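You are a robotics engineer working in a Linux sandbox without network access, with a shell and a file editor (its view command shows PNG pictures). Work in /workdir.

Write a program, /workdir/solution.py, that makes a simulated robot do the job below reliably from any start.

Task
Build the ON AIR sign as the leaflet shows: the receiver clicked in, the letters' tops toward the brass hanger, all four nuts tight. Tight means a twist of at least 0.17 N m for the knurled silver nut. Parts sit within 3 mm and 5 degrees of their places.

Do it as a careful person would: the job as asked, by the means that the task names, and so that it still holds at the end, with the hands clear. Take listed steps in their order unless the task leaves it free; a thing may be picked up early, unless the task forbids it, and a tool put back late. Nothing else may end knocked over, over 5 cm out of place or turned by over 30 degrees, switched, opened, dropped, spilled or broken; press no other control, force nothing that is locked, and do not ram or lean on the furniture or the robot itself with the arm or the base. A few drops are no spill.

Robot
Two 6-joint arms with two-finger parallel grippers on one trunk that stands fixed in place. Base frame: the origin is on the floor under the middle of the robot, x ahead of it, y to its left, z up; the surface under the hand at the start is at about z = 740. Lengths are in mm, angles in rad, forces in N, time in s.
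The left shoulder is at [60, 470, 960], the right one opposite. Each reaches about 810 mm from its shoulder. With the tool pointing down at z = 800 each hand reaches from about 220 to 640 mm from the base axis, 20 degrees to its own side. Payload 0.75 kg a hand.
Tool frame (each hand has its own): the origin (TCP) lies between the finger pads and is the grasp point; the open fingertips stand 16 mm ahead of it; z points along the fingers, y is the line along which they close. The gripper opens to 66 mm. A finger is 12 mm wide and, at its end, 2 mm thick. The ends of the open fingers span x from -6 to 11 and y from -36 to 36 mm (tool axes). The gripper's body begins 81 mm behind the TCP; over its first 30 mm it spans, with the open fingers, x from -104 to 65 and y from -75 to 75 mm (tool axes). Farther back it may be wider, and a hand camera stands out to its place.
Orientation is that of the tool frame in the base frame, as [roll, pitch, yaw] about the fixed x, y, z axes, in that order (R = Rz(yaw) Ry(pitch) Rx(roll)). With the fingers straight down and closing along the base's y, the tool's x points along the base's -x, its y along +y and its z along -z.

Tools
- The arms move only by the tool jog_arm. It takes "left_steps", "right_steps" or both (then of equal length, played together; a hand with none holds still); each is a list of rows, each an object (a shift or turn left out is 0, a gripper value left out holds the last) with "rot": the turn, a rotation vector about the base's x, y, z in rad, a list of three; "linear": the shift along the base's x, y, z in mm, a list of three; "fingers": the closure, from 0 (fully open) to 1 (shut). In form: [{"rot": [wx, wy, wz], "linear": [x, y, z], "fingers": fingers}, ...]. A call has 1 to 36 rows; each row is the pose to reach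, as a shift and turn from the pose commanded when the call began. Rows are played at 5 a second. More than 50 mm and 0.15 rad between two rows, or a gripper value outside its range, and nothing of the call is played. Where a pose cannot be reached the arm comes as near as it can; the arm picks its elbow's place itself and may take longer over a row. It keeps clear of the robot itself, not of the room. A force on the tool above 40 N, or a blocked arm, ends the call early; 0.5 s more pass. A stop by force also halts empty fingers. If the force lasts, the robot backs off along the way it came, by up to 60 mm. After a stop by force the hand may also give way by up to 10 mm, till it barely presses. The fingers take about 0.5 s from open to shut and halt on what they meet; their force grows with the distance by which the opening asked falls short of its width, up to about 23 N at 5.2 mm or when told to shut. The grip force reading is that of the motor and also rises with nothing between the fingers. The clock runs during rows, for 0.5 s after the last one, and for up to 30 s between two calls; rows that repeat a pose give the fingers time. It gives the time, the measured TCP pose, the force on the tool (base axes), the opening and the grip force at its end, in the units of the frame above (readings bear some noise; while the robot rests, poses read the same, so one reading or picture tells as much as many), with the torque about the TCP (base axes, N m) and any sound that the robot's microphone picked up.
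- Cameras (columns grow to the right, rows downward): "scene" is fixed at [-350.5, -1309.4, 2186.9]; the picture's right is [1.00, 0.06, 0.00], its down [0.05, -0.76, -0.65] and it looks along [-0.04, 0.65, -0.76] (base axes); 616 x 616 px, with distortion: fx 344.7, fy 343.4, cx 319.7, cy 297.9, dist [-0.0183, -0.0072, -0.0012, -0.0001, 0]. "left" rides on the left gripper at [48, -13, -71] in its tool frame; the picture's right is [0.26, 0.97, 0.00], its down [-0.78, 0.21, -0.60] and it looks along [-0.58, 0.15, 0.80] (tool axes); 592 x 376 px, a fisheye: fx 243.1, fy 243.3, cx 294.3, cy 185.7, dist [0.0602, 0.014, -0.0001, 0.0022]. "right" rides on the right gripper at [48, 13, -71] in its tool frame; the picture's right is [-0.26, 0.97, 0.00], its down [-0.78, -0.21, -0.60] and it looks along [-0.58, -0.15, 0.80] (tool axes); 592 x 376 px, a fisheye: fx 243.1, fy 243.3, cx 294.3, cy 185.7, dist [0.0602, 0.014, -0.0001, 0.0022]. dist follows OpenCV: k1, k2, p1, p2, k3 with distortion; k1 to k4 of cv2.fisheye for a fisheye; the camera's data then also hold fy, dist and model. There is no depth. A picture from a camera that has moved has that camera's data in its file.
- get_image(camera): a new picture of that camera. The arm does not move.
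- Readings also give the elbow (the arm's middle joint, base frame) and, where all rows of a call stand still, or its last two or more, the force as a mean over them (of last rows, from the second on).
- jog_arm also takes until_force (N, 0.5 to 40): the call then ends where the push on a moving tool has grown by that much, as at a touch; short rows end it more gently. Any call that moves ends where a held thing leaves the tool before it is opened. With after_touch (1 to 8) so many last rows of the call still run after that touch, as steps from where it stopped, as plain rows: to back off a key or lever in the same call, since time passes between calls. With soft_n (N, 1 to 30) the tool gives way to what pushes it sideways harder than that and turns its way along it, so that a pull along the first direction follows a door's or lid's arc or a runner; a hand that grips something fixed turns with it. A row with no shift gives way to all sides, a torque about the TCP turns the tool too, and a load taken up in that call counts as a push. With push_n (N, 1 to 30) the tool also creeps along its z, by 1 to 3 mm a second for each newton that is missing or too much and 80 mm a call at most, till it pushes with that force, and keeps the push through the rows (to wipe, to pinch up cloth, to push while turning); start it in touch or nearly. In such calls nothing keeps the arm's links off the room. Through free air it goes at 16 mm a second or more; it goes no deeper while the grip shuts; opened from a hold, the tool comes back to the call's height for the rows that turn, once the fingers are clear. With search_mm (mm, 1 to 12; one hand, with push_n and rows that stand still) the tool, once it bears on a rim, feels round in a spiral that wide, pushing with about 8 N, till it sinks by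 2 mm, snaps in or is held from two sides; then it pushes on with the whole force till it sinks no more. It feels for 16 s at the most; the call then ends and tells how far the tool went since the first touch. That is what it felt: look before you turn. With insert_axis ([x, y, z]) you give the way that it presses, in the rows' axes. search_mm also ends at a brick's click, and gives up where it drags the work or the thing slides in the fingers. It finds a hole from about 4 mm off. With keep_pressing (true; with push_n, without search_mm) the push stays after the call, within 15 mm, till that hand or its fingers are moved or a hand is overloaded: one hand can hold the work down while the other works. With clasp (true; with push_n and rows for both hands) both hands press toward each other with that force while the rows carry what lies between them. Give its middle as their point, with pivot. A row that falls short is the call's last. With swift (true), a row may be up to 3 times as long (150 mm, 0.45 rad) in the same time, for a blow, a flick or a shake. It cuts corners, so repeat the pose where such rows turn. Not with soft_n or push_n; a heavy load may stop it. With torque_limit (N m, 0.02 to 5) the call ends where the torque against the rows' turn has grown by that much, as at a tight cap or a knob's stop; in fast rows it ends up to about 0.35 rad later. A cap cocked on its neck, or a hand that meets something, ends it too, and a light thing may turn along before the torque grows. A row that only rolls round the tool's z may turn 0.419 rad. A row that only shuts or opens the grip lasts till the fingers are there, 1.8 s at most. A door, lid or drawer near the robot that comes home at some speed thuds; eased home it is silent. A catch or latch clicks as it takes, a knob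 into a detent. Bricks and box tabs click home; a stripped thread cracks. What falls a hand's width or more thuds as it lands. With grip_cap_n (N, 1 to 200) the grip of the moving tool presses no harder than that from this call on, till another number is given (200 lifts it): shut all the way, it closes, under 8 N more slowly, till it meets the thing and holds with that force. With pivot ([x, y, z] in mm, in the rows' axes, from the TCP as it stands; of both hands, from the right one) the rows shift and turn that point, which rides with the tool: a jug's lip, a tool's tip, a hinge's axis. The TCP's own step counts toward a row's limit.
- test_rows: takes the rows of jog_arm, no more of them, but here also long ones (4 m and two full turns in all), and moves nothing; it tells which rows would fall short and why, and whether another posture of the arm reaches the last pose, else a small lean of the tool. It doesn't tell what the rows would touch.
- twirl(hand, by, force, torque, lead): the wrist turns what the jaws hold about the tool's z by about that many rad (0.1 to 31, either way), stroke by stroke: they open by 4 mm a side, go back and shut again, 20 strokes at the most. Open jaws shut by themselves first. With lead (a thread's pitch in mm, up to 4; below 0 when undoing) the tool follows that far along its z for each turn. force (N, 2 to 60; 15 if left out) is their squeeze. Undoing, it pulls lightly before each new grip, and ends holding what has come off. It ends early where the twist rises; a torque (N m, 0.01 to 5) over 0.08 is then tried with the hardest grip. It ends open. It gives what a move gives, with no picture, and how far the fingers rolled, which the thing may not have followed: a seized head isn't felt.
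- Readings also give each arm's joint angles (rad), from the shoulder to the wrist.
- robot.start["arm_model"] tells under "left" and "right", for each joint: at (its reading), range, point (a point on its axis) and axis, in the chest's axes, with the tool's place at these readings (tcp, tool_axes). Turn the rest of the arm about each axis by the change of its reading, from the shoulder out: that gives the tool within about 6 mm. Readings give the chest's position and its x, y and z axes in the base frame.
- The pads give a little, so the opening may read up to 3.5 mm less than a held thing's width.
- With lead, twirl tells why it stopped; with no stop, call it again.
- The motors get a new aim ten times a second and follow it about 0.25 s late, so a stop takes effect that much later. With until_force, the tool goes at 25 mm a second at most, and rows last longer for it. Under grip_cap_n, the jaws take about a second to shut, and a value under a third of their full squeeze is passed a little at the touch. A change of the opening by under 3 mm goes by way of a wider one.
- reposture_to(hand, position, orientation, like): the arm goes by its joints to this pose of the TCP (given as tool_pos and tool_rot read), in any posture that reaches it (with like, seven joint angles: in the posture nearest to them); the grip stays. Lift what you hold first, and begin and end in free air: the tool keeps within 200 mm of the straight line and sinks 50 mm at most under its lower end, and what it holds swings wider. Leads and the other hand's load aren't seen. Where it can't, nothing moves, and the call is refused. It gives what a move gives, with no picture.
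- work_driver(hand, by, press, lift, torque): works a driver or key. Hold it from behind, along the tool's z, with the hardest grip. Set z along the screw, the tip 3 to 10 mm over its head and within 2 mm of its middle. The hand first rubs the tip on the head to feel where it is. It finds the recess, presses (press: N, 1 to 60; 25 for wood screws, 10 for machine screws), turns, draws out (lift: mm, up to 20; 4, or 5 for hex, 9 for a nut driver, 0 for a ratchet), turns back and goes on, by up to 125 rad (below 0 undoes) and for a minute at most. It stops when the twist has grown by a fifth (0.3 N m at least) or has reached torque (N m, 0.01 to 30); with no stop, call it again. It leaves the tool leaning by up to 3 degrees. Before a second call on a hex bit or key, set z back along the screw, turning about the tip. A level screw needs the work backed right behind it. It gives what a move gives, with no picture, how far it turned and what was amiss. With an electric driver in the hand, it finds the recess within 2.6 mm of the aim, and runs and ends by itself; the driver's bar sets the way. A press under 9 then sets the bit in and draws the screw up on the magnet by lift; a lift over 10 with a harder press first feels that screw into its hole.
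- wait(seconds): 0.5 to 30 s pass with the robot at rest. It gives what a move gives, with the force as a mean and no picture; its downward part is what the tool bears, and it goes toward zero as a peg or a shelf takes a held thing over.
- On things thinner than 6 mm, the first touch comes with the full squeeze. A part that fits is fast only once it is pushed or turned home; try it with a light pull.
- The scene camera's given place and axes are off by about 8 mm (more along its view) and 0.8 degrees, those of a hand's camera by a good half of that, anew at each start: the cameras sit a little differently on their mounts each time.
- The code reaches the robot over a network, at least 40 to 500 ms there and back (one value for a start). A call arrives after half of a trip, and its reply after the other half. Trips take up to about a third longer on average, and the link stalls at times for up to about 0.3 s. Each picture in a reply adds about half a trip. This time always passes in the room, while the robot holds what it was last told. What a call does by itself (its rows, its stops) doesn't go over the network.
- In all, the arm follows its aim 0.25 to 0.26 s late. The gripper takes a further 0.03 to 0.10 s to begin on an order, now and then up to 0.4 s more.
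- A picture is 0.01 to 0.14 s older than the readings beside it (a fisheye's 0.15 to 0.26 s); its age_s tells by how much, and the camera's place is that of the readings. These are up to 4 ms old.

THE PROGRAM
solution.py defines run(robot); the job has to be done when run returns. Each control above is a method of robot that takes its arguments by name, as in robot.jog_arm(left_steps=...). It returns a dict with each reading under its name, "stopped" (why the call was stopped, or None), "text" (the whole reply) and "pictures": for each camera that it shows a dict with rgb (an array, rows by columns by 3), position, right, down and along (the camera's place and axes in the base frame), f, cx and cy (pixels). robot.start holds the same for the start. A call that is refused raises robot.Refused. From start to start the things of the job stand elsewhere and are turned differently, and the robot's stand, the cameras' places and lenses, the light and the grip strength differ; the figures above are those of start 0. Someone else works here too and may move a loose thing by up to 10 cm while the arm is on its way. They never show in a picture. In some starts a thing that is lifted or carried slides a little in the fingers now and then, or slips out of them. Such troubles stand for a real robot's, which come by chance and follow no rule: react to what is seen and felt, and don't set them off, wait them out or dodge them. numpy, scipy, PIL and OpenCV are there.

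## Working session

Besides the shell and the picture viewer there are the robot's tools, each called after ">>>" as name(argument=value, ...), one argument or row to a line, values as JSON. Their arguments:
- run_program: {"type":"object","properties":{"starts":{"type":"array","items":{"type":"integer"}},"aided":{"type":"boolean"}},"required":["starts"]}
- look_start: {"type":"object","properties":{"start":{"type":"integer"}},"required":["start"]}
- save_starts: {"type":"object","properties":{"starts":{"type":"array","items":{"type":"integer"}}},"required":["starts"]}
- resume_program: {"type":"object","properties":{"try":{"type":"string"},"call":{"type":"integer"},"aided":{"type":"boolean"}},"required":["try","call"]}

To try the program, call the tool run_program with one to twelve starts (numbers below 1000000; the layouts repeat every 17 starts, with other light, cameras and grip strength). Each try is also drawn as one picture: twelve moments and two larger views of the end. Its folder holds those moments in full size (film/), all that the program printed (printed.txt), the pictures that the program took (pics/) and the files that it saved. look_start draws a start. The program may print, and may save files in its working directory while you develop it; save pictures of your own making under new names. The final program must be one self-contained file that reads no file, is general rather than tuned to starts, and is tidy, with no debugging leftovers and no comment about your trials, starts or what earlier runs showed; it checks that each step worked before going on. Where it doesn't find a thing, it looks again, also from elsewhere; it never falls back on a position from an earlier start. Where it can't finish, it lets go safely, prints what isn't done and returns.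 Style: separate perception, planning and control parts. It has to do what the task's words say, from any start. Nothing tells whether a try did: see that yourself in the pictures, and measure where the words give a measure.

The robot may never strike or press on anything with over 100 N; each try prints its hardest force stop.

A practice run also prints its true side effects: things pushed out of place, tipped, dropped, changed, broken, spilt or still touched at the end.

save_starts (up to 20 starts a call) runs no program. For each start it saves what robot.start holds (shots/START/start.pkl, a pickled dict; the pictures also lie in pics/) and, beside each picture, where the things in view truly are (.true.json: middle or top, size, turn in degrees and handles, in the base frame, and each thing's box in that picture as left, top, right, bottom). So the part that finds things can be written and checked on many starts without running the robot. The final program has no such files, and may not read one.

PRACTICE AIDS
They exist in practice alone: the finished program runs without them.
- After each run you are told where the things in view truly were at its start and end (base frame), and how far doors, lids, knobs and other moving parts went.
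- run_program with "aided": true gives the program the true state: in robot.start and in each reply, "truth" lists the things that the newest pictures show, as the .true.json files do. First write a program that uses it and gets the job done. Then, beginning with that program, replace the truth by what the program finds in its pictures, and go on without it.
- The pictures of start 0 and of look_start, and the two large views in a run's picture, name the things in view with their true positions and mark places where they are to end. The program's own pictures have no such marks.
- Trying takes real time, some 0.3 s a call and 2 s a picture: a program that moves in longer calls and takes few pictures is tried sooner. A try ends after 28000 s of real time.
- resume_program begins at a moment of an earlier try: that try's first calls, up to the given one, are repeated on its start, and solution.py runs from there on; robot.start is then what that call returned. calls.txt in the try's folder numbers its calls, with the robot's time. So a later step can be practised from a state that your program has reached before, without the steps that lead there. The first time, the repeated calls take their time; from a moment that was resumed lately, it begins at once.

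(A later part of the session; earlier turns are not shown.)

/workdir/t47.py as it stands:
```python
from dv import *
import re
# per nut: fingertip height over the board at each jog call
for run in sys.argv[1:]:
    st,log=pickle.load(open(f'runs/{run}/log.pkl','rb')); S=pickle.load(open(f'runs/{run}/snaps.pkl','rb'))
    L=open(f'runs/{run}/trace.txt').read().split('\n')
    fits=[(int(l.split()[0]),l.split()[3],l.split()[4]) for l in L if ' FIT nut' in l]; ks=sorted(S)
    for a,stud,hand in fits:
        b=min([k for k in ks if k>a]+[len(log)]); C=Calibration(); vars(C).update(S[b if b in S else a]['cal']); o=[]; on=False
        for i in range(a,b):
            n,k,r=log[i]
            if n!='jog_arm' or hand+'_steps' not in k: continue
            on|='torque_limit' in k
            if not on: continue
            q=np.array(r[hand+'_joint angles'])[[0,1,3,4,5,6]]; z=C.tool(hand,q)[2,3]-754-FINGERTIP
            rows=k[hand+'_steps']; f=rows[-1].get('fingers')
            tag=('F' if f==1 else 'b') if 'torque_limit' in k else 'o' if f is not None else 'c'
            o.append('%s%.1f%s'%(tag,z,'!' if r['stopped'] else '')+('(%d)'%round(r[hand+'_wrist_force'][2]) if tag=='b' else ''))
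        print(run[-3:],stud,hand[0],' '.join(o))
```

>>> run_program(
  starts=[205,206,207,208,210,212,213,214,217,218,219,220],
)

```text
start 205: the program ran to its end; ended at 1426 s after 768 calls; force stops 0; side effects: none; picture: runs/014_start205/film.png
truly, at the start (base frame, mm): studded back board middle [509.0, -26.0, 774.0], turned 130.0 degrees; gold frame middle [545.0, 240.0, 757.0], turned -90.0 degrees; lettered clear plate middle [467.0, -407.0, 759.0], turned -83.0 degrees; long silver spacer middle [351.0, 180.0, 752.0], turned 28.0 degrees; short black spacer middle [424.0, 248.0, 747.0], turned 111.0 degrees; long silver spacer middle [302.0, 28.0, 752.0], turned -117.0 degrees; short black spacer middle [377.0, -421.0, 747.0], turned 41.0 degrees; long silver spacer middle [389.0, -190.0, 752.0], turned 173.0 degrees; short black spacer middle [343.0, 56.0, 747.0], turned -171.0 degrees; long silver spacer middle [306.0, 97.0, 752.0], turned 141.0 degrees; short black spacer middle [321.0, -291.0, 747.0], turned 132.0 degrees; white receiver middle [333.0, -50.0, 748.0], turned -103.0 degrees; knurled silver nut middle [363.0, 238.0, 747.0], turned 11.0 degrees; knurled silver nut middle [408.0, -370.0, 747.0], turned -166.0 degrees; knurled silver nut middle [298.0, 189.0, 747.0], turned 53.0 degrees; knurled silver nut middle [343.0, -227.0, 747.0], turned 6.0 degrees
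truly, at the end (base frame, mm): studded back board middle [348.0, -43.0, 774.0], turned 102.0 degrees; gold frame middle [359.0, -40.0, 781.0], turned -78.0 degrees; lettered clear plate middle [359.0, -39.0, 806.0], turned 102.0 degrees; long silver spacer middle [320.0, -135.0, 766.0], turned 28.0 degrees; short black spacer middle [435.0, -109.0, 791.0], turned 52.0 degrees; short black spacer middle [399.0, 54.0, 791.0], turned -105.0 degrees; short black spacer middle [319.0, -134.0, 791.0], turned -64.0 degrees; white receiver middle [377.0, -37.0, 763.0], turned -78.0 degrees; knurled silver nut middle [399.0, 54.0, 809.0], turned 82.0 degrees; knurled silver nut middle [435.0, -110.0, 809.0], turned -132.0 degrees; knurled silver nut middle [319.0, -135.0, 809.0], turned 89.0 degrees; shipping label middle [508.0, 605.0, 815.0], turned -90.0 degrees; label feeder middle [546.0, 605.0, 777.0], turned -90.0 degrees; teal mailer right inner wall middle [415.0, 756.0, 741.0], turned to 0.0 degrees (shut 90.0, open 0.0)
truly, parts that move: teal mailer right inner wall turns from 90 (shut) to 0 (open) degrees: 0 at the start, 0 to 0 on the way, 0 at the end; teal mailer right wall top turns from 90 (shut) to 0 (open) degrees: 0 at the start, 0 to 0 on the way, 0 at the end
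Setback: the fingers slipped off the nut
The sign is built.

start 206: the program ran to its end; ended at 1644 s after 732 calls; force stops 0; side effects: none; picture: runs/014_start206/film.png
truly, at the start (base frame, mm): studded back board middle [437.0, -80.0, 774.0], turned -90.0 degrees; gold frame middle [495.0, 190.0, 757.0], turned -90.0 degrees; lettered clear plate middle [552.0, -422.0, 761.0], turned -79.0 degrees; long silver spacer middle [371.0, 177.0, 752.0], turned 90.0 degrees; short black spacer middle [319.0, 44.0, 747.0], turned 80.0 degrees; long silver spacer middle [291.0, -361.0, 752.0], turned -55.0 degrees; short black spacer middle [263.0, -205.0, 747.0], turned 146.0 degrees; long silver spacer middle [358.0, 137.0, 752.0], turned -130.0 degrees; short black spacer middle [278.0, -63.0, 747.0], turned -19.0 degrees; long silver spacer middle [560.0, -166.0, 752.0], turned -126.0 degrees; short black spacer middle [275.0, -424.0, 747.0], turned 93.0 degrees; white receiver middle [354.0, -300.0, 748.0], turned 41.0 degrees; knurled silver nut middle [286.0, 208.0, 747.0], turned -170.0 degrees; knurled silver nut middle [488.0, -247.0, 747.0], turned 88.0 degrees; knurled silver nut middle [369.0, 84.0, 747.0], turned 22.0 degrees; knurled silver nut middle [308.0, -129.0, 747.0], turned -50.0 degrees
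truly, at the end (base frame, mm): studded back board middle [326.0, -52.0, 774.0], turned -87.0 degrees; gold frame middle [315.0, -54.0, 781.0], turned -87.0 degrees; lettered clear plate middle [314.0, -53.0, 806.0], turned -87.0 degrees; short black spacer middle [252.0, 29.0, 791.0], turned -59.0 degrees; long silver spacer middle [260.0, -138.0, 766.0], turned 98.0 degrees; short black spacer middle [378.0, -133.0, 791.0], turned 149.0 degrees; short black spacer middle [369.0, 34.0, 791.0], turned -15.0 degrees; short black spacer middle [260.0, -139.0, 791.0], turned -102.0 degrees; white receiver middle [296.0, -53.0, 763.0], turned 93.0 degrees; knurled silver nut middle [252.0, 28.0, 809.0], turned 131.0 degrees; knurled silver nut middle [377.0, -134.0, 809.0], turned 90.0 degrees; knurled silver nut middle [369.0, 34.0, 809.0], turned 64.0 degrees; knurled silver nut middle [260.0, -139.0, 809.0], turned 15.0 degrees; shipping label middle [458.0, 555.0, 815.0], turned -90.0 degrees; label feeder middle [496.0, 555.0, 777.0], turned -90.0 degrees; teal mailer right inner wall middle [365.0, 706.0, 741.0], turned to 0.0 degrees (shut 90.0, open 0.0)
truly, parts that move: teal mailer right inner wall turns from 90 (shut) to 0 (open) degrees: 0 at the start, 0 to 0 on the way, 0 at the end; teal mailer right wall top turns from 90 (shut) to 0 (open) degrees: 0 at the start, 0 to 0 on the way, 0 at the end; teal mailer right outer wall turns from 90 (shut) to 0 (open) degrees: -0 at the start, -0 to -0 on the way, -0 at the end
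Setback: the left arm stopped in row 17 (left hand): the held thing left the tool
Setback: the left arm stopped in row 12 (left hand): the held thing left the tool
The sign is built.

start 207: the program ran to its end; ended at 1828 s after 843 calls; force stops 0; side effects: none; picture: runs/014_start207/film.png
truly, at the start (base frame, mm): studded back board middle [457.0, 32.0, 774.0], turned 85.0 degrees; gold frame middle [495.0, 290.0, 757.0], turned -90.0 degrees; lettered clear plate middle [460.0, -316.0, 762.0], turned 33.0 degrees; long silver spacer middle [590.0, 113.0, 752.0], turned 57.0 degrees; short black spacer middle [437.0, 433.0, 747.0], turned -90.0 degrees; long silver spacer middle [600.0, -54.0, 752.0], turned 79.0 degrees; short black spacer middle [292.0, -209.0, 747.0], turned 111.0 degrees; long silver spacer middle [296.0, 287.0, 752.0], turned -16.0 degrees; short black spacer middle [325.0, 32.0, 747.0], turned 73.0 degrees; long silver spacer middle [499.0, -114.0, 752.0], turned 116.0 degrees; short black spacer middle [236.0, -122.0, 747.0], turned 19.0 degrees; white receiver middle [347.0, 211.0, 748.0], turned -40.0 degrees; knurled silver nut middle [271.0, 239.0, 747.0], turned 46.0 degrees; knurled silver nut middle [583.0, 25.0, 747.0], turned 175.0 degrees; knurled silver nut middle [302.0, 152.0, 747.0], turned 54.0 degrees; knurled silver nut middle [301.0, -295.0, 747.0], turned 124.0 degrees
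truly, at the end (base frame, mm): studded back board middle [283.0, 13.0, 774.0], turned 82.0 degrees; gold frame middle [295.0, 12.0, 781.0], turned -98.0 degrees; lettered clear plate middle [294.0, 11.0, 806.0], turned 82.0 degrees; long silver spacer middle [225.0, -63.0, 766.0], turned -44.0 degrees; short black spacer middle [366.0, 86.0, 791.0], turned 128.0 degrees; long silver spacer middle [341.0, -80.0, 766.0], turned 64.0 degrees; short black spacer middle [341.0, -80.0, 791.0], turned 38.0 degrees; white receiver middle [313.0, 9.0, 763.0], turned -98.0 degrees; knurled silver nut middle [249.0, 103.0, 809.0], turned -36.0 degrees; knurled silver nut middle [341.0, -80.0, 809.0], turned -104.0 degrees; knurled silver nut middle [366.0, 86.0, 809.0], turned 165.0 degrees; shipping label middle [458.0, 655.0, 815.0], turned -90.0 degrees; label feeder middle [496.0, 655.0, 777.0], turned -90.0 degrees
Setback: the long silver spacer was no longer in its place
Setback: the right arm stopped in row 12 (right hand): the held thing left the tool
Setback: the left arm stopped in row 12 (left hand): the held thing left the tool
Setback: the right arm stopped in row 22 (right hand): the held thing left the tool
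Setback: the right arm stopped in row 12 (right hand): the held thing left the tool
The sign is built.

start 208: the program ran to its end; ended at 2089 s after 1039 calls; force stops 0; side effects: none; picture: runs/014_start208/film.png
truly, at the start (base frame, mm): studded back board middle [543.0, 20.0, 774.0], turned -5.0 degrees; gold frame middle [545.0, 340.0, 757.0], turned -90.0 degrees; lettered clear plate middle [428.0, -187.0, 759.0], turned -174.0 degrees; long silver spacer middle [359.0, 133.0, 752.0], turned 70.0 degrees; short black spacer middle [490.0, 176.0, 747.0], turned -93.0 degrees; long silver spacer middle [290.0, 6.0, 752.0], turned -11.0 degrees; short black spacer middle [419.0, -360.0, 747.0], turned 22.0 degrees; long silver spacer middle [358.0, 203.0, 752.0], turned 18.0 degrees; short black spacer middle [338.0, 310.0, 747.0], turned -11.0 degrees; long silver spacer middle [377.0, -350.0, 752.0], turned 134.0 degrees; short black spacer middle [288.0, -309.0, 747.0], turned 164.0 degrees; white receiver middle [352.0, 56.0, 748.0], turned 141.0 degrees; knurled silver nut middle [299.0, 167.0, 747.0], turned 9.0 degrees; knurled silver nut middle [350.0, 2.0, 747.0], turned -180.0 degrees; knurled silver nut middle [386.0, 360.0, 747.0], turned -67.0 degrees; knurled silver nut middle [347.0, -55.0, 747.0], turned -148.0 degrees
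truly, at the end (base frame, mm): studded back board middle [359.0, -2.0, 774.0], turned -90.0 degrees; gold frame middle [347.0, -2.0, 781.0], turned -90.0 degrees; lettered clear plate middle [346.0, -2.0, 806.0], turned -90.0 degrees; short black spacer middle [406.0, 82.0, 791.0], turned -75.0 degrees; short black spacer middle [287.0, -85.0, 791.0], turned -180.0 degrees; short black spacer middle [288.0, 82.0, 791.0], turned -160.0 degrees; long silver spacer middle [288.0, -86.0, 766.0], turned -75.0 degrees; short black spacer middle [405.0, -86.0, 791.0], turned 142.0 degrees; white receiver middle [329.0, -2.0, 763.0], turned 90.0 degrees; knurled silver nut middle [406.0, 82.0, 809.0], turned 1.0 degrees; knurled silver nut middle [405.0, -86.0, 809.0], turned 162.0 degrees; knurled silver nut middle [288.0, 82.0, 809.0], turned -176.0 degrees; knurled silver nut middle [287.0, -86.0, 809.0], turned -88.0 degrees; shipping label middle [508.0, 705.0, 815.0], turned -90.0 degrees; label feeder middle [546.0, 705.0, 777.0], turned -90.0 degrees
Setback: the right arm stopped in row 10 (right hand): the held thing left the tool
Setback: the short black spacer would not go into its place
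Setback: the fingers slipped off the nut
Setback: the right arm stopped in row 12 (right hand): the held thing left the tool
The sign is built.

start 210: the program ran to its end; ended at 1601 s after 792 calls; force stops 0; side effects: none; picture: runs/014_start210/film.png
truly, at the start (base frame, mm): studded back board middle [418.0, -42.0, 774.0], turned -83.0 degrees; gold frame middle [495.0, 240.0, 757.0], turned -90.0 degrees; lettered clear plate middle [432.0, -396.0, 759.0], turned 87.0 degrees; long silver spacer middle [555.0, -24.0, 752.0], turned 22.0 degrees; short black spacer middle [254.0, 118.0, 747.0], turned 169.0 degrees; long silver spacer middle [543.0, -169.0, 752.0], turned 105.0 degrees; short black spacer middle [487.0, -193.0, 747.0], turned 16.0 degrees; long silver spacer middle [292.0, -40.0, 752.0], turned -114.0 degrees; short black spacer middle [334.0, 216.0, 747.0], turned 94.0 degrees; long silver spacer middle [294.0, -451.0, 752.0], turned 52.0 degrees; short black spacer middle [341.0, -201.0, 747.0], turned -171.0 degrees; white receiver middle [274.0, 24.0, 748.0], turned -11.0 degrees; knurled silver nut middle [320.0, 372.0, 747.0], turned 48.0 degrees; knurled silver nut middle [250.0, -102.0, 747.0], turned 139.0 degrees; knurled silver nut middle [299.0, 275.0, 747.0], turned 126.0 degrees; knurled silver nut middle [248.0, -337.0, 747.0], turned -118.0 degrees
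truly, at the end (base frame, mm): studded back board middle [337.0, 26.0, 774.0], turned -84.0 degrees; gold frame middle [325.0, 25.0, 781.0], turned -84.0 degrees; lettered clear plate middle [325.0, 24.0, 806.0], turned -84.0 degrees; short black spacer middle [375.0, 114.0, 791.0], turned -125.0 degrees; long silver spacer middle [393.0, -53.0, 766.0], turned 81.0 degrees; short black spacer middle [392.0, -53.0, 791.0], turned -9.0 degrees; short black spacer middle [258.0, 102.0, 791.0], turned -34.0 degrees; long silver spacer middle [276.0, -65.0, 766.0], turned -123.0 degrees; short black spacer middle [276.0, -65.0, 791.0], turned -31.0 degrees; white receiver middle [308.0, 23.0, 763.0], turned -84.0 degrees; knurled silver nut middle [376.0, 114.0, 809.0], turned 89.0 degrees; knurled silver nut middle [393.0, -53.0, 809.0], turned -106.0 degrees; knurled silver nut middle [258.0, 102.0, 809.0], turned 116.0 degrees; label feeder middle [496.0, 605.0, 777.0], turned -90.0 degrees; teal mailer right inner wall middle [365.0, 756.0, 741.0], turned to 0.0 degrees (shut 90.0, open 0.0)
truly, parts that move: teal mailer right inner wall turns from 90 (shut) to 0 (open) degrees: 0 at the start, 0 to 0 on the way, 0 at the end; teal mailer right wall top turns from 90 (shut) to 0 (open) degrees: 0 at the start, 0 to 0 on the way, 0 at the end
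Setback: the long silver spacer was no longer in its place
The sign is built.

start 212: the program ran to its end; ended at 1811 s after 973 calls; force stops 0; side effects: none; picture: runs/014_start212/film.png
truly, at the start (base frame, mm): studded back board middle [535.0, -74.0, 774.0], turned -167.0 degrees; gold frame middle [545.0, 240.0, 757.0], turned -90.0 degrees; lettered clear plate middle [447.0, -309.0, 762.0], turned -98.0 degrees; long silver spacer middle [409.0, 279.0, 752.0], turned -150.0 degrees; short black spacer middle [381.0, -113.0, 747.0], turned -92.0 degrees; long silver spacer middle [341.0, -121.0, 752.0], turned -39.0 degrees; short black spacer middle [386.0, -29.0, 747.0], turned 46.0 degrees; long silver spacer middle [435.0, 118.0, 752.0], turned 148.0 degrees; short black spacer middle [555.0, 70.0, 747.0], turned -178.0 degrees; long silver spacer middle [325.0, -360.0, 752.0], turned 9.0 degrees; short black spacer middle [408.0, -393.0, 747.0], turned 7.0 degrees; white receiver middle [626.0, 75.0, 748.0], turned -61.0 degrees; knurled silver nut middle [411.0, 375.0, 747.0], turned 85.0 degrees; knurled silver nut middle [296.0, -145.0, 747.0], turned -156.0 degrees; knurled silver nut middle [358.0, 174.0, 747.0], turned 164.0 degrees; knurled silver nut middle [320.0, -9.0, 747.0], turned 105.0 degrees
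truly, at the end (base frame, mm): studded back board middle [390.0, -15.0, 774.0], turned -80.0 degrees; gold frame middle [379.0, -18.0, 781.0], turned -80.0 degrees; lettered clear plate middle [378.0, -18.0, 806.0], turned -80.0 degrees; short black spacer middle [451.0, -89.0, 791.0], turned -112.0 degrees; long silver spacer middle [334.0, -110.0, 766.0], turned 106.0 degrees; short black spacer middle [335.0, -110.0, 791.0], turned -176.0 degrees; short black spacer middle [305.0, 55.0, 791.0], turned 41.0 degrees; short black spacer middle [420.0, 76.0, 791.0], turned 123.0 degrees; white receiver middle [360.0, -21.0, 763.0], turned 100.0 degrees; knurled silver nut middle [305.0, 55.0, 809.0], turned -21.0 degrees; knurled silver nut middle [335.0, -111.0, 809.0], turned -109.0 degrees; knurled silver nut middle [421.0, 76.0, 809.0], turned -117.0 degrees; knurled silver nut middle [451.0, -89.0, 809.0], turned 7.0 degrees; shipping label middle [508.0, 605.0, 815.0], turned -90.0 degrees; label feeder middle [546.0, 605.0, 777.0], turned -90.0 degrees; teal mailer right inner wall middle [415.0, 756.0, 741.0], turned to 0.0 degrees (shut 90.0, open 0.0)
truly, parts that move: teal mailer right inner wall turns from 90 (shut) to 0 (open) degrees: 0 at the start, 0 to 0 on the way, 0 at the end; teal mailer right wall top turns from 90 (shut) to 0 (open) degrees: 0 at the start, 0 to 0 on the way, 0 at the end; teal mailer right outer wall turns from 90 (shut) to 0 (open) degrees: -0 at the start, -0 to -0 on the way, -0 at the end
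Setback: the short black spacer didn't stay where it was put
Setback: the fingers slipped off the nut
The sign is built.

start 213: the program ran to its end; ended at 1931 s after 914 calls; force stops 0; side effects: none; picture: runs/014_start213/film.png
truly, at the start (base frame, mm): studded back board middle [467.0, 19.0, 774.0], turned -178.0 degrees; gold frame middle [545.0, 240.0, 757.0], turned -90.0 degrees; lettered clear plate middle [513.0, -366.0, 762.0], turned -138.0 degrees; long silver spacer middle [335.0, 174.0, 752.0], turned 68.0 degrees; short black spacer middle [625.0, -25.0, 747.0], turned 16.0 degrees; long silver spacer middle [522.0, -137.0, 752.0], turned 116.0 degrees; short black spacer middle [323.0, -157.0, 747.0], turned -12.0 degrees; long silver spacer middle [627.0, 56.0, 752.0], turned 33.0 degrees; short black spacer middle [331.0, -45.0, 747.0], turned -83.0 degrees; long silver spacer middle [364.0, -185.0, 752.0], turned 173.0 degrees; short black spacer middle [462.0, -414.0, 747.0], turned 26.0 degrees; white receiver middle [420.0, 171.0, 748.0], turned -96.0 degrees; knurled silver nut middle [312.0, 46.0, 747.0], turned 95.0 degrees; knurled silver nut middle [576.0, -133.0, 747.0], turned -61.0 degrees; knurled silver nut middle [393.0, 288.0, 747.0], turned 18.0 degrees; knurled silver nut middle [412.0, -183.0, 747.0], turned -37.0 degrees
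truly, at the end (base frame, mm): studded back board middle [356.0, 8.0, 774.0], turned -90.0 degrees; gold frame middle [345.0, 8.0, 781.0], turned -90.0 degrees; lettered clear plate middle [345.0, 7.0, 806.0], turned -90.0 degrees; long silver spacer middle [286.0, 92.0, 766.0], turned -68.0 degrees; short black spacer middle [403.0, -76.0, 791.0], turned 124.0 degrees; short black spacer middle [286.0, -76.0, 791.0], turned 77.0 degrees; short black spacer middle [286.0, 92.0, 791.0], turned 144.0 degrees; long silver spacer middle [286.0, -76.0, 766.0], turned -52.0 degrees; short black spacer middle [404.0, 92.0, 791.0], turned -174.0 degrees; white receiver middle [326.0, 8.0, 763.0], turned -89.0 degrees; knurled silver nut middle [404.0, 92.0, 809.0], turned 98.0 degrees; knurled silver nut middle [403.0, -76.0, 809.0], turned -75.0 degrees; knurled silver nut middle [286.0, 92.0, 809.0], turned -101.0 degrees; knurled silver nut middle [285.0, -76.0, 809.0], turned 23.0 degrees; shipping label middle [508.0, 605.0, 815.0], turned -90.0 degrees; label feeder middle [546.0, 605.0, 777.0], turned -90.0 degrees
truly, parts that move: teal mailer right inner wall turns from 90 (shut) to 0 (open) degrees: 0 at the start, 0 to 0 on the way, 0 at the end
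Setback: the fingers slipped off the nut
Setback: the fingers slipped off the nut
The sign is built.

start 214: the program ran to its end; ended at 1922 s after 944 calls; force stops 0; side effects: none; picture: runs/014_start214/film.png
truly, at the start (base frame, mm): studded back board middle [433.0, 74.0, 774.0], turned -84.0 degrees; gold frame middle [495.0, 340.0, 757.0], turned -90.0 degrees; lettered clear plate middle [412.0, -294.0, 760.0], turned -179.0 degrees; long silver spacer middle [261.0, 402.0, 752.0], turned -18.0 degrees; short black spacer middle [568.0, 123.0, 747.0], turned -167.0 degrees; long silver spacer middle [291.0, -127.0, 752.0], turned 4.0 degrees; short black spacer middle [516.0, -73.0, 747.0], turned 56.0 degrees; long silver spacer middle [236.0, 248.0, 752.0], turned 109.0 degrees; short black spacer middle [388.0, 279.0, 747.0], turned -43.0 degrees; long silver spacer middle [561.0, 9.0, 752.0], turned 155.0 degrees; short black spacer middle [361.0, -280.0, 747.0], turned -69.0 degrees; white receiver middle [281.0, -41.0, 748.0], turned -26.0 degrees; knurled silver nut middle [331.0, 214.0, 747.0], turned 91.0 degrees; knurled silver nut middle [595.0, -54.0, 747.0], turned -137.0 degrees; knurled silver nut middle [295.0, 157.0, 747.0], turned 147.0 degrees; knurled silver nut middle [355.0, -181.0, 747.0], turned 176.0 degrees
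truly, at the end (base frame, mm): studded back board middle [323.0, 30.0, 774.0], turned -89.0 degrees; gold frame middle [312.0, 28.0, 781.0], turned -88.0 degrees; lettered clear plate middle [311.0, 30.0, 806.0], turned -89.0 degrees; short black spacer middle [368.0, 114.0, 791.0], turned -152.0 degrees; long silver spacer middle [255.0, -56.0, 766.0], turned 95.0 degrees; short black spacer middle [373.0, -53.0, 791.0], turned 3.0 degrees; short black spacer middle [250.0, 112.0, 791.0], turned 145.0 degrees; long silver spacer middle [373.0, -54.0, 766.0], turned 36.0 degrees; short black spacer middle [255.0, -56.0, 791.0], turned 109.0 degrees; knurled silver nut middle [250.0, 112.0, 809.0], turned 39.0 degrees; knurled silver nut middle [372.0, -53.0, 809.0], turned 2.0 degrees; knurled silver nut middle [368.0, 115.0, 809.0], turned -118.0 degrees; knurled silver nut middle [254.0, -56.0, 809.0], turned -126.0 degrees; shipping label middle [458.0, 705.0, 815.0], turned -90.0 degrees; label feeder middle [496.0, 705.0, 777.0], turned -90.0 degrees
Setback: the long silver spacer was no longer in its place
Setback: no long silver spacer was found
The sign is built.

start 217: the program ran to its end; ended at 1684 s after 891 calls; force stops 0; side effects: none; picture: runs/014_start217/film.png
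truly, at the start (base frame, mm): studded back board middle [428.0, -35.0, 774.0], turned -89.0 degrees; gold frame middle [495.0, 240.0, 757.0], turned -90.0 degrees; lettered clear plate middle [540.0, -390.0, 759.0], turned 172.0 degrees; long silver spacer middle [546.0, 35.0, 752.0], turned -107.0 degrees; short black spacer middle [266.0, -101.0, 747.0], turned -162.0 degrees; long silver spacer middle [285.0, -223.0, 752.0], turned -104.0 degrees; short black spacer middle [457.0, -169.0, 747.0], turned 14.0 degrees; long silver spacer middle [237.0, 224.0, 752.0], turned -74.0 degrees; short black spacer middle [260.0, 335.0, 747.0], turned -79.0 degrees; long silver spacer middle [359.0, -236.0, 752.0], turned 51.0 degrees; white receiver middle [328.0, 156.0, 748.0], turned 33.0 degrees; knurled silver nut middle [358.0, 256.0, 747.0], turned 15.0 degrees; knurled silver nut middle [298.0, -282.0, 747.0], turned 137.0 degrees; knurled silver nut middle [352.0, 321.0, 747.0], turned 105.0 degrees; knurled silver nut middle [303.0, -4.0, 747.0], turned -89.0 degrees; studio sign leaflet middle [724.0, -3.0, 873.0], turned -101.0 degrees
truly, at the end (base frame, mm): studded back board middle [309.0, 38.0, 774.0], turned -90.0 degrees; gold frame middle [297.0, 37.0, 781.0], turned -90.0 degrees; lettered clear plate middle [297.0, 37.0, 806.0], turned -90.0 degrees; short black spacer middle [356.0, 121.0, 791.0], turned 170.0 degrees; long silver spacer middle [356.0, -45.0, 766.0], turned -116.0 degrees; short black spacer middle [238.0, -46.0, 791.0], turned 163.0 degrees; long silver spacer middle [238.0, -46.0, 766.0], turned -174.0 degrees; short black spacer middle [355.0, -46.0, 791.0], turned 167.0 degrees; white receiver middle [279.0, 38.0, 763.0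], turned -90.0 degrees; knurled silver nut middle [356.0, 122.0, 809.0], turned -21.0 degrees; knurled silver nut middle [238.0, -46.0, 809.0], turned -146.0 degrees; knurled silver nut middle [356.0, -46.0, 809.0], turned -86.0 degrees; shipping label middle [458.0, 605.0, 815.0], turned -90.0 degrees; label feeder middle [496.0, 605.0, 777.0], turned -90.0 degrees; teal mailer right inner wall middle [365.0, 756.0, 741.0], turned to 0.0 degrees (shut 90.0, open 0.0); teal mailer right wall top middle [365.0, 790.0, 741.0], turned to 0.0 degrees (shut 90.0, open 0.0)
truly, parts that move: teal mailer right inner wall turns from 90 (shut) to 0 (open) degrees: 0 at the start, 0 to 0 on the way, 0 at the end; teal mailer right wall top turns from 90 (shut) to 0 (open) degrees: 0 at the start, 0 to 0 on the way, 0 at the end
Setback: the long silver spacer was no longer in its place
Setback: the back board was no longer in its place
The sign is built.

start 218: the program ran to its end; ended at 1835 s after 765 calls; force stops 0; side effects: none; picture: runs/014_start218/film.png
truly, at the start (base frame, mm): studded back board middle [419.0, 22.0, 774.0], turned -89.0 degrees; gold frame middle [495.0, 290.0, 757.0], turned -90.0 degrees; lettered clear plate middle [421.0, -315.0, 762.0], turned 97.0 degrees; long silver spacer middle [424.0, -126.0, 752.0], turned -120.0 degrees; short black spacer middle [520.0, 161.0, 747.0], turned 125.0 degrees; long silver spacer middle [607.0, -349.0, 752.0], turned -58.0 degrees; short black spacer middle [247.0, -269.0, 747.0], turned -50.0 degrees; long silver spacer middle [262.0, 273.0, 752.0], turned 7.0 degrees; short black spacer middle [248.0, 133.0, 747.0], turned -179.0 degrees; long silver spacer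 middle [596.0, -163.0, 752.0], turned 142.0 degrees; short black spacer middle [243.0, -206.0, 747.0], turned 168.0 degrees; white receiver middle [288.0, -45.0, 748.0], turned -115.0 degrees; knurled silver nut middle [585.0, 55.0, 747.0], turned -96.0 degrees; knurled silver nut middle [322.0, -244.0, 747.0], turned -65.0 degrees; knurled silver nut middle [333.0, 240.0, 747.0], turned 69.0 degrees; knurled silver nut middle [300.0, -164.0, 747.0], turned 70.0 degrees
truly, at the end (base frame, mm): studded back board middle [334.0, -2.0, 774.0], turned -85.0 degrees; gold frame middle [322.0, -3.0, 781.0], turned -85.0 degrees; lettered clear plate middle [322.0, -3.0, 806.0], turned -85.0 degrees; long silver spacer middle [271.0, -91.0, 766.0], turned -11.0 degrees; long silver spacer middle [388.0, -81.0, 766.0], turned -83.0 degrees; short black spacer middle [270.0, -92.0, 791.0], turned 105.0 degrees; short black spacer middle [374.0, 85.0, 791.0], turned 36.0 degrees; short black spacer middle [388.0, -81.0, 791.0], turned 158.0 degrees; white receiver middle [305.0, -5.0, 763.0], turned -85.0 degrees; knurled silver nut middle [374.0, 85.0, 809.0], turned 11.0 degrees; knurled silver nut middle [271.0, -92.0, 809.0], turned -7.0 degrees; knurled silver nut middle [256.0, 75.0, 809.0], turned -13.0 degrees; knurled silver nut middle [389.0, -82.0, 809.0], turned 2.0 degrees; shipping label middle [458.0, 655.0, 815.0], turned -90.0 degrees; label feeder middle [496.0, 655.0, 777.0], turned -90.0 degrees
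Setback: the left arm stopped in row 17 (left hand): the held thing left the tool
The sign is built.

start 219: the program ran to its end; ended at 1638 s after 871 calls; force stops 0; side effects: none; picture: runs/014_start219/film.png
truly, at the start (base frame, mm): studded back board middle [549.0, -79.0, 774.0], turned -2.0 degrees; gold frame middle [545.0, 190.0, 757.0], turned -90.0 degrees; lettered clear plate middle [321.0, -483.0, 761.0], turned 5.0 degrees; long silver spacer middle [384.0, -13.0, 752.0], turned 42.0 degrees; short black spacer middle [400.0, 228.0, 747.0], turned -33.0 degrees; long silver spacer middle [394.0, -285.0, 752.0], turned -140.0 degrees; short black spacer middle [437.0, -339.0, 747.0], turned 10.0 degrees; long silver spacer middle [318.0, 229.0, 752.0], turned 2.0 degrees; short black spacer middle [328.0, 31.0, 747.0], turned 91.0 degrees; long silver spacer middle [411.0, 144.0, 752.0], turned 18.0 degrees; short black spacer middle [636.0, -371.0, 747.0], turned 110.0 degrees; white receiver middle [366.0, -98.0, 748.0], turned 49.0 degrees; knurled silver nut middle [580.0, 46.0, 747.0], turned 113.0 degrees; knurled silver nut middle [400.0, -176.0, 747.0], turned -24.0 degrees; knurled silver nut middle [429.0, 79.0, 747.0], turned 115.0 degrees; knurled silver nut middle [336.0, -471.0, 747.0], turned 164.0 degrees
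truly, at the end (base frame, mm): studded back board middle [369.0, -4.0, 774.0], turned -94.0 degrees; gold frame middle [358.0, -3.0, 781.0], turned -94.0 degrees; lettered clear plate middle [358.0, -2.0, 806.0], turned -94.0 degrees; long silver spacer middle [411.0, -90.0, 766.0], turned -6.0 degrees; short black spacer middle [421.0, 77.0, 791.0], turned 7.0 degrees; long silver spacer middle [293.0, -82.0, 766.0], turned -4.0 degrees; short black spacer middle [293.0, -82.0, 791.0], turned 156.0 degrees; short black spacer middle [304.0, 85.0, 791.0], turned -35.0 degrees; short black spacer middle [410.0, -91.0, 791.0], turned 45.0 degrees; white receiver middle [339.0, -1.0, 763.0], turned 86.0 degrees; knurled silver nut middle [421.0, 77.0, 809.0], turned 29.0 degrees; knurled silver nut middle [292.0, -82.0, 809.0], turned 52.0 degrees; knurled silver nut middle [304.0, 85.0, 809.0], turned 29.0 degrees; shipping label middle [508.0, 555.0, 815.0], turned -90.0 degrees; label feeder middle [546.0, 555.0, 777.0], turned -90.0 degrees; teal mailer right inner wall middle [415.0, 706.0, 741.0], turned to 0.0 degrees (shut 90.0, open 0.0)
truly, parts that move: teal mailer right inner wall turns from 90 (shut) to 0 (open) degrees: 0 at the start, 0 to 0 on the way, 0 at the end; teal mailer right front ear turns from 90 (shut) to 0 (open) degrees: -0 at the start, -0 to -0 on the way, -0 at the end; teal mailer right outer wall turns from 90 (shut) to 0 (open) degrees: -0 at the start, -0 to -0 on the way, -0 at the end; teal mailer right wall top turns from 90 (shut) to 0 (open) degrees: 0 at the start, 0 to 0 on the way, 0 at the end
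Setback: the fingers slipped off the nut
Setback: the fingers slipped off the nut
The sign is built.

start 220: the program ran to its end; ended at 1837 s after 943 calls; force stops 0; side effects: none; picture: runs/014_start220/film.png
truly, at the start (base frame, mm): studded back board middle [482.0, 72.0, 774.0], turned 89.0 degrees; gold frame middle [545.0, 290.0, 757.0], turned -90.0 degrees; lettered clear plate middle [453.0, -338.0, 759.0], turned 86.0 degrees; long silver spacer middle [374.0, 232.0, 752.0], turned 131.0 degrees; short black spacer middle [609.0, 149.0, 747.0], turned 39.0 degrees; long silver spacer middle [462.0, -70.0, 752.0], turned 163.0 degrees; short black spacer middle [679.0, -188.0, 747.0], turned 179.0 degrees; long silver spacer middle [346.0, -16.0, 752.0], turned 5.0 degrees; short black spacer middle [415.0, 228.0, 747.0], turned 9.0 degrees; long silver spacer middle [335.0, 40.0, 752.0], turned 54.0 degrees; short black spacer middle [332.0, -77.0, 747.0], turned -120.0 degrees; white receiver middle [331.0, 97.0, 748.0], turned -90.0 degrees; knurled silver nut middle [324.0, 234.0, 747.0], turned -44.0 degrees; knurled silver nut middle [295.0, -18.0, 747.0], turned -161.0 degrees; knurled silver nut middle [423.0, 363.0, 747.0], turned 135.0 degrees; knurled silver nut middle [326.0, -145.0, 747.0], turned 87.0 degrees
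truly, at the end (base frame, mm): studded back board middle [359.0, -17.0, 774.0], turned 94.0 degrees; gold frame middle [370.0, -16.0, 781.0], turned -87.0 degrees; lettered clear plate middle [371.0, -15.0, 806.0], turned 94.0 degrees; short black spacer middle [425.0, 72.0, 791.0], turned 72.0 degrees; short black spacer middle [435.0, -96.0, 791.0], turned -136.0 degrees; long silver spacer middle [317.0, -103.0, 766.0], turned 144.0 degrees; short black spacer middle [306.0, 64.0, 791.0], turned -140.0 degrees; short black spacer middle [317.0, -104.0, 791.0], turned -11.0 degrees; white receiver middle [389.0, -15.0, 763.0], turned 94.0 degrees; knurled silver nut middle [306.0, 64.0, 809.0], turned -120.0 degrees; knurled silver nut middle [317.0, -104.0, 809.0], turned -45.0 degrees; knurled silver nut middle [424.0, 71.0, 809.0], turned -180.0 degrees; knurled silver nut middle [435.0, -96.0, 809.0], turned 61.0 degrees; shipping label middle [508.0, 655.0, 815.0], turned -90.0 degrees; label feeder middle [546.0, 655.0, 777.0], turned -90.0 degrees
truly, parts that move: teal mailer right inner wall turns from 90 (shut) to 0 (open) degrees: 0 at the start, 0 to 0 on the way, 0 at the end
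Setback: the right arm stopped in row 12 (right hand): the held thing left the tool
Setback: the right arm stopped in row 17 (right hand): the held thing left the tool
Setback: the right arm stopped in row 12 (right hand): the held thing left the tool
The sign is built.
```

```bash
cd /workdir && for d in runs/014_*; do echo "${d: -3} $(grep ' push ' $d/trace.txt | awk '{printf "[s%s M%s gap%s g%.0f] ",$3,$4,$5,$6}')"; done; for d in runs/014_*; do grep -B2 SETBACK $d/trace.txt | grep -E "SETBACK|stroke" | cut -c1-130 | sed "s/^/${d: -3} /"; done
```

```text
205 [s1 M0.33 gap23.70 g33] [s0 M0.17 gap23.50 g33] [s3 M0.27 gap22.50 g33] [s2 M0.22 gap23.50 g33] 
206 [s3 M0.36 gap23.40 g24] [s0 M0.14 gap23.80 g23] [s1 M0.09 gap23.80 g24] 
207 [s0 M0.22 gap23.40 g29] 
208 [s2 M0.23 gap23.60 g33] [s1 M0.22 gap23.20 g33] [s0 M0.43 gap23.60 g33] 
210 [s2 M0.38 gap23.20 g33] [s1 M0.44 gap23.20 g33] [s3 M0.33 gap23.90 g33] [s0 M0.29 gap22.90 g33] 
212 [s3 M0.33 gap24.10 g26] [s2 M0.19 gap24.10 g26] [s1 M0.24 gap23.40 g26] [s0 M0.43 gap23.70 g26] 
213 [s3 M0.44 gap21.20 g33] [s2 M0.34 gap23.70 g33] [s1 M0.23 gap23.70 g33] [s0 M0.55 gap23.90 g33] 
214 [s2 M0.17 gap23.70 g20] [s3 M0.44 gap22.20 g20] [s1 M0.27 gap23.40 g20] [s0 M0.19 gap23.70 g20] 
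217 [s3 M0.28 gap23.70 g34] [s2 M0.17 gap1.30 g33] [s1 M0.31 gap23.00 g33] [s0 M0.17 gap23.70 g33] 
218 [s2 M0.37 gap21.00 g33] [s3 M0.28 gap23.60 g33] [s0 M0.42 gap22.20 g33] [s1 M0.02 gap18.60 g33] 
219 [s3 M0.44 gap22.00 g34] [s2 M0.25 gap23.80 g33] [s1 M0.17 gap23.80 g33] [s0 M0.33 gap23.40 g33] 
220 [s1 M0.09 gap23.70 g24] [s0 M0.26 gap23.70 g24] [s3 M0.01 gap22.50 g24] 
205 664 stroke 3 0.40 28.21 [403.53  79.51 828.22] 0.00 0.07
205 664 SETBACK the fingers slipped off the nut t 1159.60
206 602 stroke 2 0.40 12.79 [274.78  34.18 830.59] 0.00 -0.05
206 602 SETBACK the left arm stopped in row 17 (left hand): the held thing left the tool t 1271.20
206 655 stroke 2 0.11 43.59 [253.33  27.7  827.93] 23.60 -0.10
206 656 SETBACK the left arm stopped in row 12 (left hand): the held thing left the tool t 1446.00
207 177 SETBACK the long silver spacer was no longer in its place t 346.30
207 616 stroke 1 0.11 40.11 [235.09 -80.65 827.43] 23.40 -0.13
207 617 SETBACK the right arm stopped in row 12 (right hand): the held thing left the tool t 1196.80
207 733 stroke 3 0.11 40.10 [361.05  80.47 827.13] 23.40 -0.20
207 734 SETBACK the left arm stopped in row 12 (left hand): the held thing left the tool t 1522.10
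207 819 stroke 2 0.11 44.69 [356.38 -87.84 826.31] 0.00 -0.07
207 819 SETBACK the right arm stopped in row 22 (right hand): the held thing left the tool t 1765.10
207 838 stroke 2 0.11 44.85 [350.52 -72.73 825.14] 23.40 -0.19
207 839 SETBACK the right arm stopped in row 12 (right hand): the held thing left the tool t 1814.30
208 208 SETBACK the right arm stopped in row 10 (right hand): the held thing left the tool t 395.60
208 692 SETBACK the short black spacer would not go into its place t 1296.10
208 814 stroke 2 0.40 19.61 [316.73 104.34 829.39] 0.00 0.03
208 814 SETBACK the fingers slipped off the nut t 1524.80
208 911 stroke 3 0.11 39.63 [299.26 -81.56 826.81] 23.60 -0.33
208 912 SETBACK the right arm stopped in row 12 (right hand): the held thing left the tool t 1784.50
210 172 SETBACK the long silver spacer was no longer in its place t 322.00
212 573 SETBACK the short black spacer didn't stay where it was put t 961.20
212 761 stroke 2 0.40 25.58 [310.51  66.82 833.57] 0.00 0.07
212 761 SETBACK the fingers slipped off the nut t 1332.00
213 704 stroke 2 0.40 19.53 [281.07  72.4  829.69] 0.00 0.07
213 704 SETBACK the fingers slipped off the nut t 1379.00
213 806 stroke 1 0.11 42.74 [398.41  73.06 824.5 ] 0.00 0.11
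213 806 SETBACK the fingers slipped off the nut t 1674.10
214 233 SETBACK the long silver spacer was no longer in its place t 421.90
214 307 SETBACK no long silver spacer was found t 576.00
217 156 SETBACK the long silver spacer was no longer in its place t 288.30
217 772 SETBACK the back board was no longer in its place t 1390.00
218 518 stroke 2 0.40 30.49 [274.03  83.54 829.67] 0.00 -0.07
218 518 SETBACK the left arm stopped in row 17 (left hand): the held thing left the tool t 1124.00
219 672 stroke 2 0.11 42.76 [303.28  41.84 828.77] 0.00 0.06
219 672 SETBACK the fingers slipped off the nut t 1190.60
219 766 stroke 1 0.40 35.58 [445.1   45.51 826.7 ] 0.00 0.06
219 766 SETBACK the fingers slipped off the nut t 1388.10
220 809 stroke 2 0.11 40.15 [406.32 -97.78 827.11] 0.00 -0.10
220 809 SETBACK the right arm stopped in row 12 (right hand): the held thing left the tool t 1540.20
220 827 stroke 2 0.11 41.50 [ 401.78 -103.56  824.63] 0.00 -0.07
220 827 SETBACK the right arm stopped in row 17 (right hand): the held thing left the tool t 1581.10
220 846 stroke 2 0.11 41.62 [389.46 -93.23 825.88] 23.70 -0.14
220 847 SETBACK the right arm stopped in row 12 (right hand): the held thing left the tool t 1623.80
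```

```bash
cd /workdir && python t47.py 014_start207 014_start213 014_start220 | awk 'NF>3' | cut -c1-420
```

```text
207 1 r F54.7 o54.6 b53.8(1) F53.5 o53.5 b53.6(0) F52.7 o52.7 b52.9(0) F51.8 o51.8 c55.9 b55.9(-1) F56.9 o56.5 b57.4(-1) F56.9 o56.9 b58.1(0) F58.3 o58.2 c57.7 c58.2 b58.2(-2) c57.4 c57.4 F57.4 o57.5 b57.4(0) F56.9! o57.4!
207 0 l F55.3 o55.3 b53.5(1) F52.5 o52.4 b52.4(0) F52.0 o52.0 c57.4 c55.7 b55.7(-3) F55.9 o55.9 b55.8(0) F55.8 o55.4 b55.8(0) F55.4 o55.4 b56.7(-1) F55.4 o55.4 b55.8(0) F55.9! o55.0 c55.0 o55.4 c78.7 o78.7
207 3 l F55.4 o54.9 b54.9(0) F53.6 o53.6 b53.1(0) F52.6 o52.6 b53.1(0) F52.6 o52.6 c56.3 b54.0(-2) F54.0 o53.9 b55.5(-1) F55.0 o54.9 b56.5(0) F56.5 o56.5 b56.5(0) F55.4 o56.4 b57.0(0) F56.0! o56.0!
207 2 r F54.2 o54.3 c58.9 b58.5(-1) F57.6 o59.5 b59.5(-1) F59.1 o59.6 b60.4(1) F59.9 o59.9 b60.4(-1) F59.1 o59.6 b61.7(1) F60.9 o61.4 c59.8 b60.3(1) F59.8 o60.8 c59.4 b59.4(0) c54.9 F55.1 o55.8 c58.3 b58.3(-1) c54.2 F54.9 o54.9 c58.3 b59.6(-1) c55.3 F55.9!
213 3 r F55.5 o52.4 b50.2(0) F49.3 o49.3 c55.3 b56.0(-1) F55.0 o55.5 b56.0(1) F55.5 o56.0 b56.0(0) F55.5 o55.5 b56.0(0) F56.4 o56.4 b56.4(0) F55.9 o55.9 b56.9(0) F56.7 o55.8 b57.3(0) F56.7 o57.2 b57.5(1) c55.5 F55.5! o55.5 c55.5 o54.2 c77.0 o77.0
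213 2 l F59.0 o59.0 b59.4(1) F57.5 o57.5 b58.0(-1) F56.1 o56.1 c59.9 b59.8(-1) F59.6
213 1 l F57.4 o57.5 c55.5 b55.0(-1) F54.5 o54.5 b55.0(0) F54.1 o54.1 b54.4(0) F54.4 o54.4 b55.5(0) F55.2 o55.2 b55.5(0) F55.2 o56.6 b56.0(0) F56.1 o55.5 b56.6(0) F56.3 o56.3 b58.4(-1) c58.4 c57.1 F54.4
213 0 r F55.0 o54.0 b52.6(2) F52.0 o51.5 c52.6 b52.5(-2) F51.7 o51.7 c52.8 b53.6(-1) F53.3 o53.6 b54.7(0) F53.6 o53.6 b54.7(0) F54.3 o54.3 b55.2(0) F54.8 o54.8 b55.7(-1) F55.7! o55.7 c55.7 o55.7 c81.6 o83.6 o160.6
220 1 r F56.8 o55.9 b55.0(2) F53.7 o53.7 b53.7(1) F52.4 o52.4 b52.4(0) F51.9 o51.9 c54.1 b54.6(-1) F55.0 o55.0 b55.5(-1) F55.0 o55.0 b55.9(-1) F55.9 o55.9 b55.9(-1) F55.5! o56.0 c55.5 o56.0 c81.2 o81.2
220 0 l F54.8 o55.3 b54.3(1) F53.5 o53.5 b53.0(0) F53.0 o53.0 b53.0(0) F53.0 o52.1 b53.0(0) F52.6 o52.6 b52.6(1) F52.1 o52.1 c56.7 b56.2(0) F55.7 o55.7 b55.7(-2) F55.5! o55.5 c55.5 o55.5 c78.2 o77.7
220 2 r F55.7 o55.5 c60.1 b59.5(0) F59.5 o59.5 b59.5(-1) F59.5 o59.5 b59.5(-1) F58.5 o58.5 b60.0(-1) F59.5 o60.0 b60.0(-1) F60.0 o59.0 b60.6(-1) F60.6 o59.4 b60.0(0) c56.5 F55.9 o55.9 c60.0 b59.7(-1) c56.2 F56.3!
220 3 l F53.8 o53.8 b51.6(1) F51.6 o51.6 c54.1 b53.2(-2) F52.7 o53.2 b53.8(-1) F53.8 o53.8 b52.7(-1) F52.7 o52.7 b54.7(0) F54.1 o54.1 b54.7(-1) F54.1 o54.7 b54.1(0) F54.1 o54.1 b54.7(0) F54.7! o54.7 c54.9 o54.4 c84.9 o84.9 o160.5
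```

```bash
cd /workdir; ls; wc -l src/*.py solution.py; ls runs | tail -20
```

```text
an2.py
ba2.py
ba3.py
ba4.py
board.py
board2.py
build.sh
cal.py
data.py
dv.py
edge.py
explib.py
fing.py
frame.py
jm.py
kin.py
lay.py
lg.py
old
pics
runs
shots
solution.py
src
start0
sub.py
t1.py
t10.py
t11.py
t12.py
t13.py
t14.py
t15.py
t16.py
t17.py
t18.py
t19.py
t2.py
t20.py
t21.py
t22.py
t23.py
t24.py
t25.py
t26.py
t27.py
t28.py
t29.py
t3.py
t30.py
t31.py
t32.py
t33.py
t34.py
t35.py
t36.py
t37.py
t38.py
t39.py
t4.py
t40.py
t41.py
t42.py
t43.py
t44.py
t45.py
t46.py
t47.py
t48.py
t49.py
t5.py
t50.py
t51.py
t52.py
t53.py
t6.py
t7.py
t8.py
t9.py
tb.py
tmp
toy.py
tt.py
view.py
x1.py
x2.py
x3.py
x4.py
x5.py
x6.py
   163 src/a_geometry.py
    74 src/b_kit.py
   370 src/c_edges.py
    75 src/d_calib.py
    89 src/dev.py
   267 src/e_find.py
   232 src/f_scene.py
   432 src/g_plan.py
   234 src/h_control.py
   219 src/i_handling.py
   334 src/j_job.py
  2489 solution.py
  4978 total
013_start126
013_start127
013_start128
013_start131
013_start132
013_start133
013_start134
013_start135
014_start205
014_start206
014_start207
014_start208
014_start210
014_start212
014_start213
014_start214
014_start217
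014_start218
014_start219
014_start220
```

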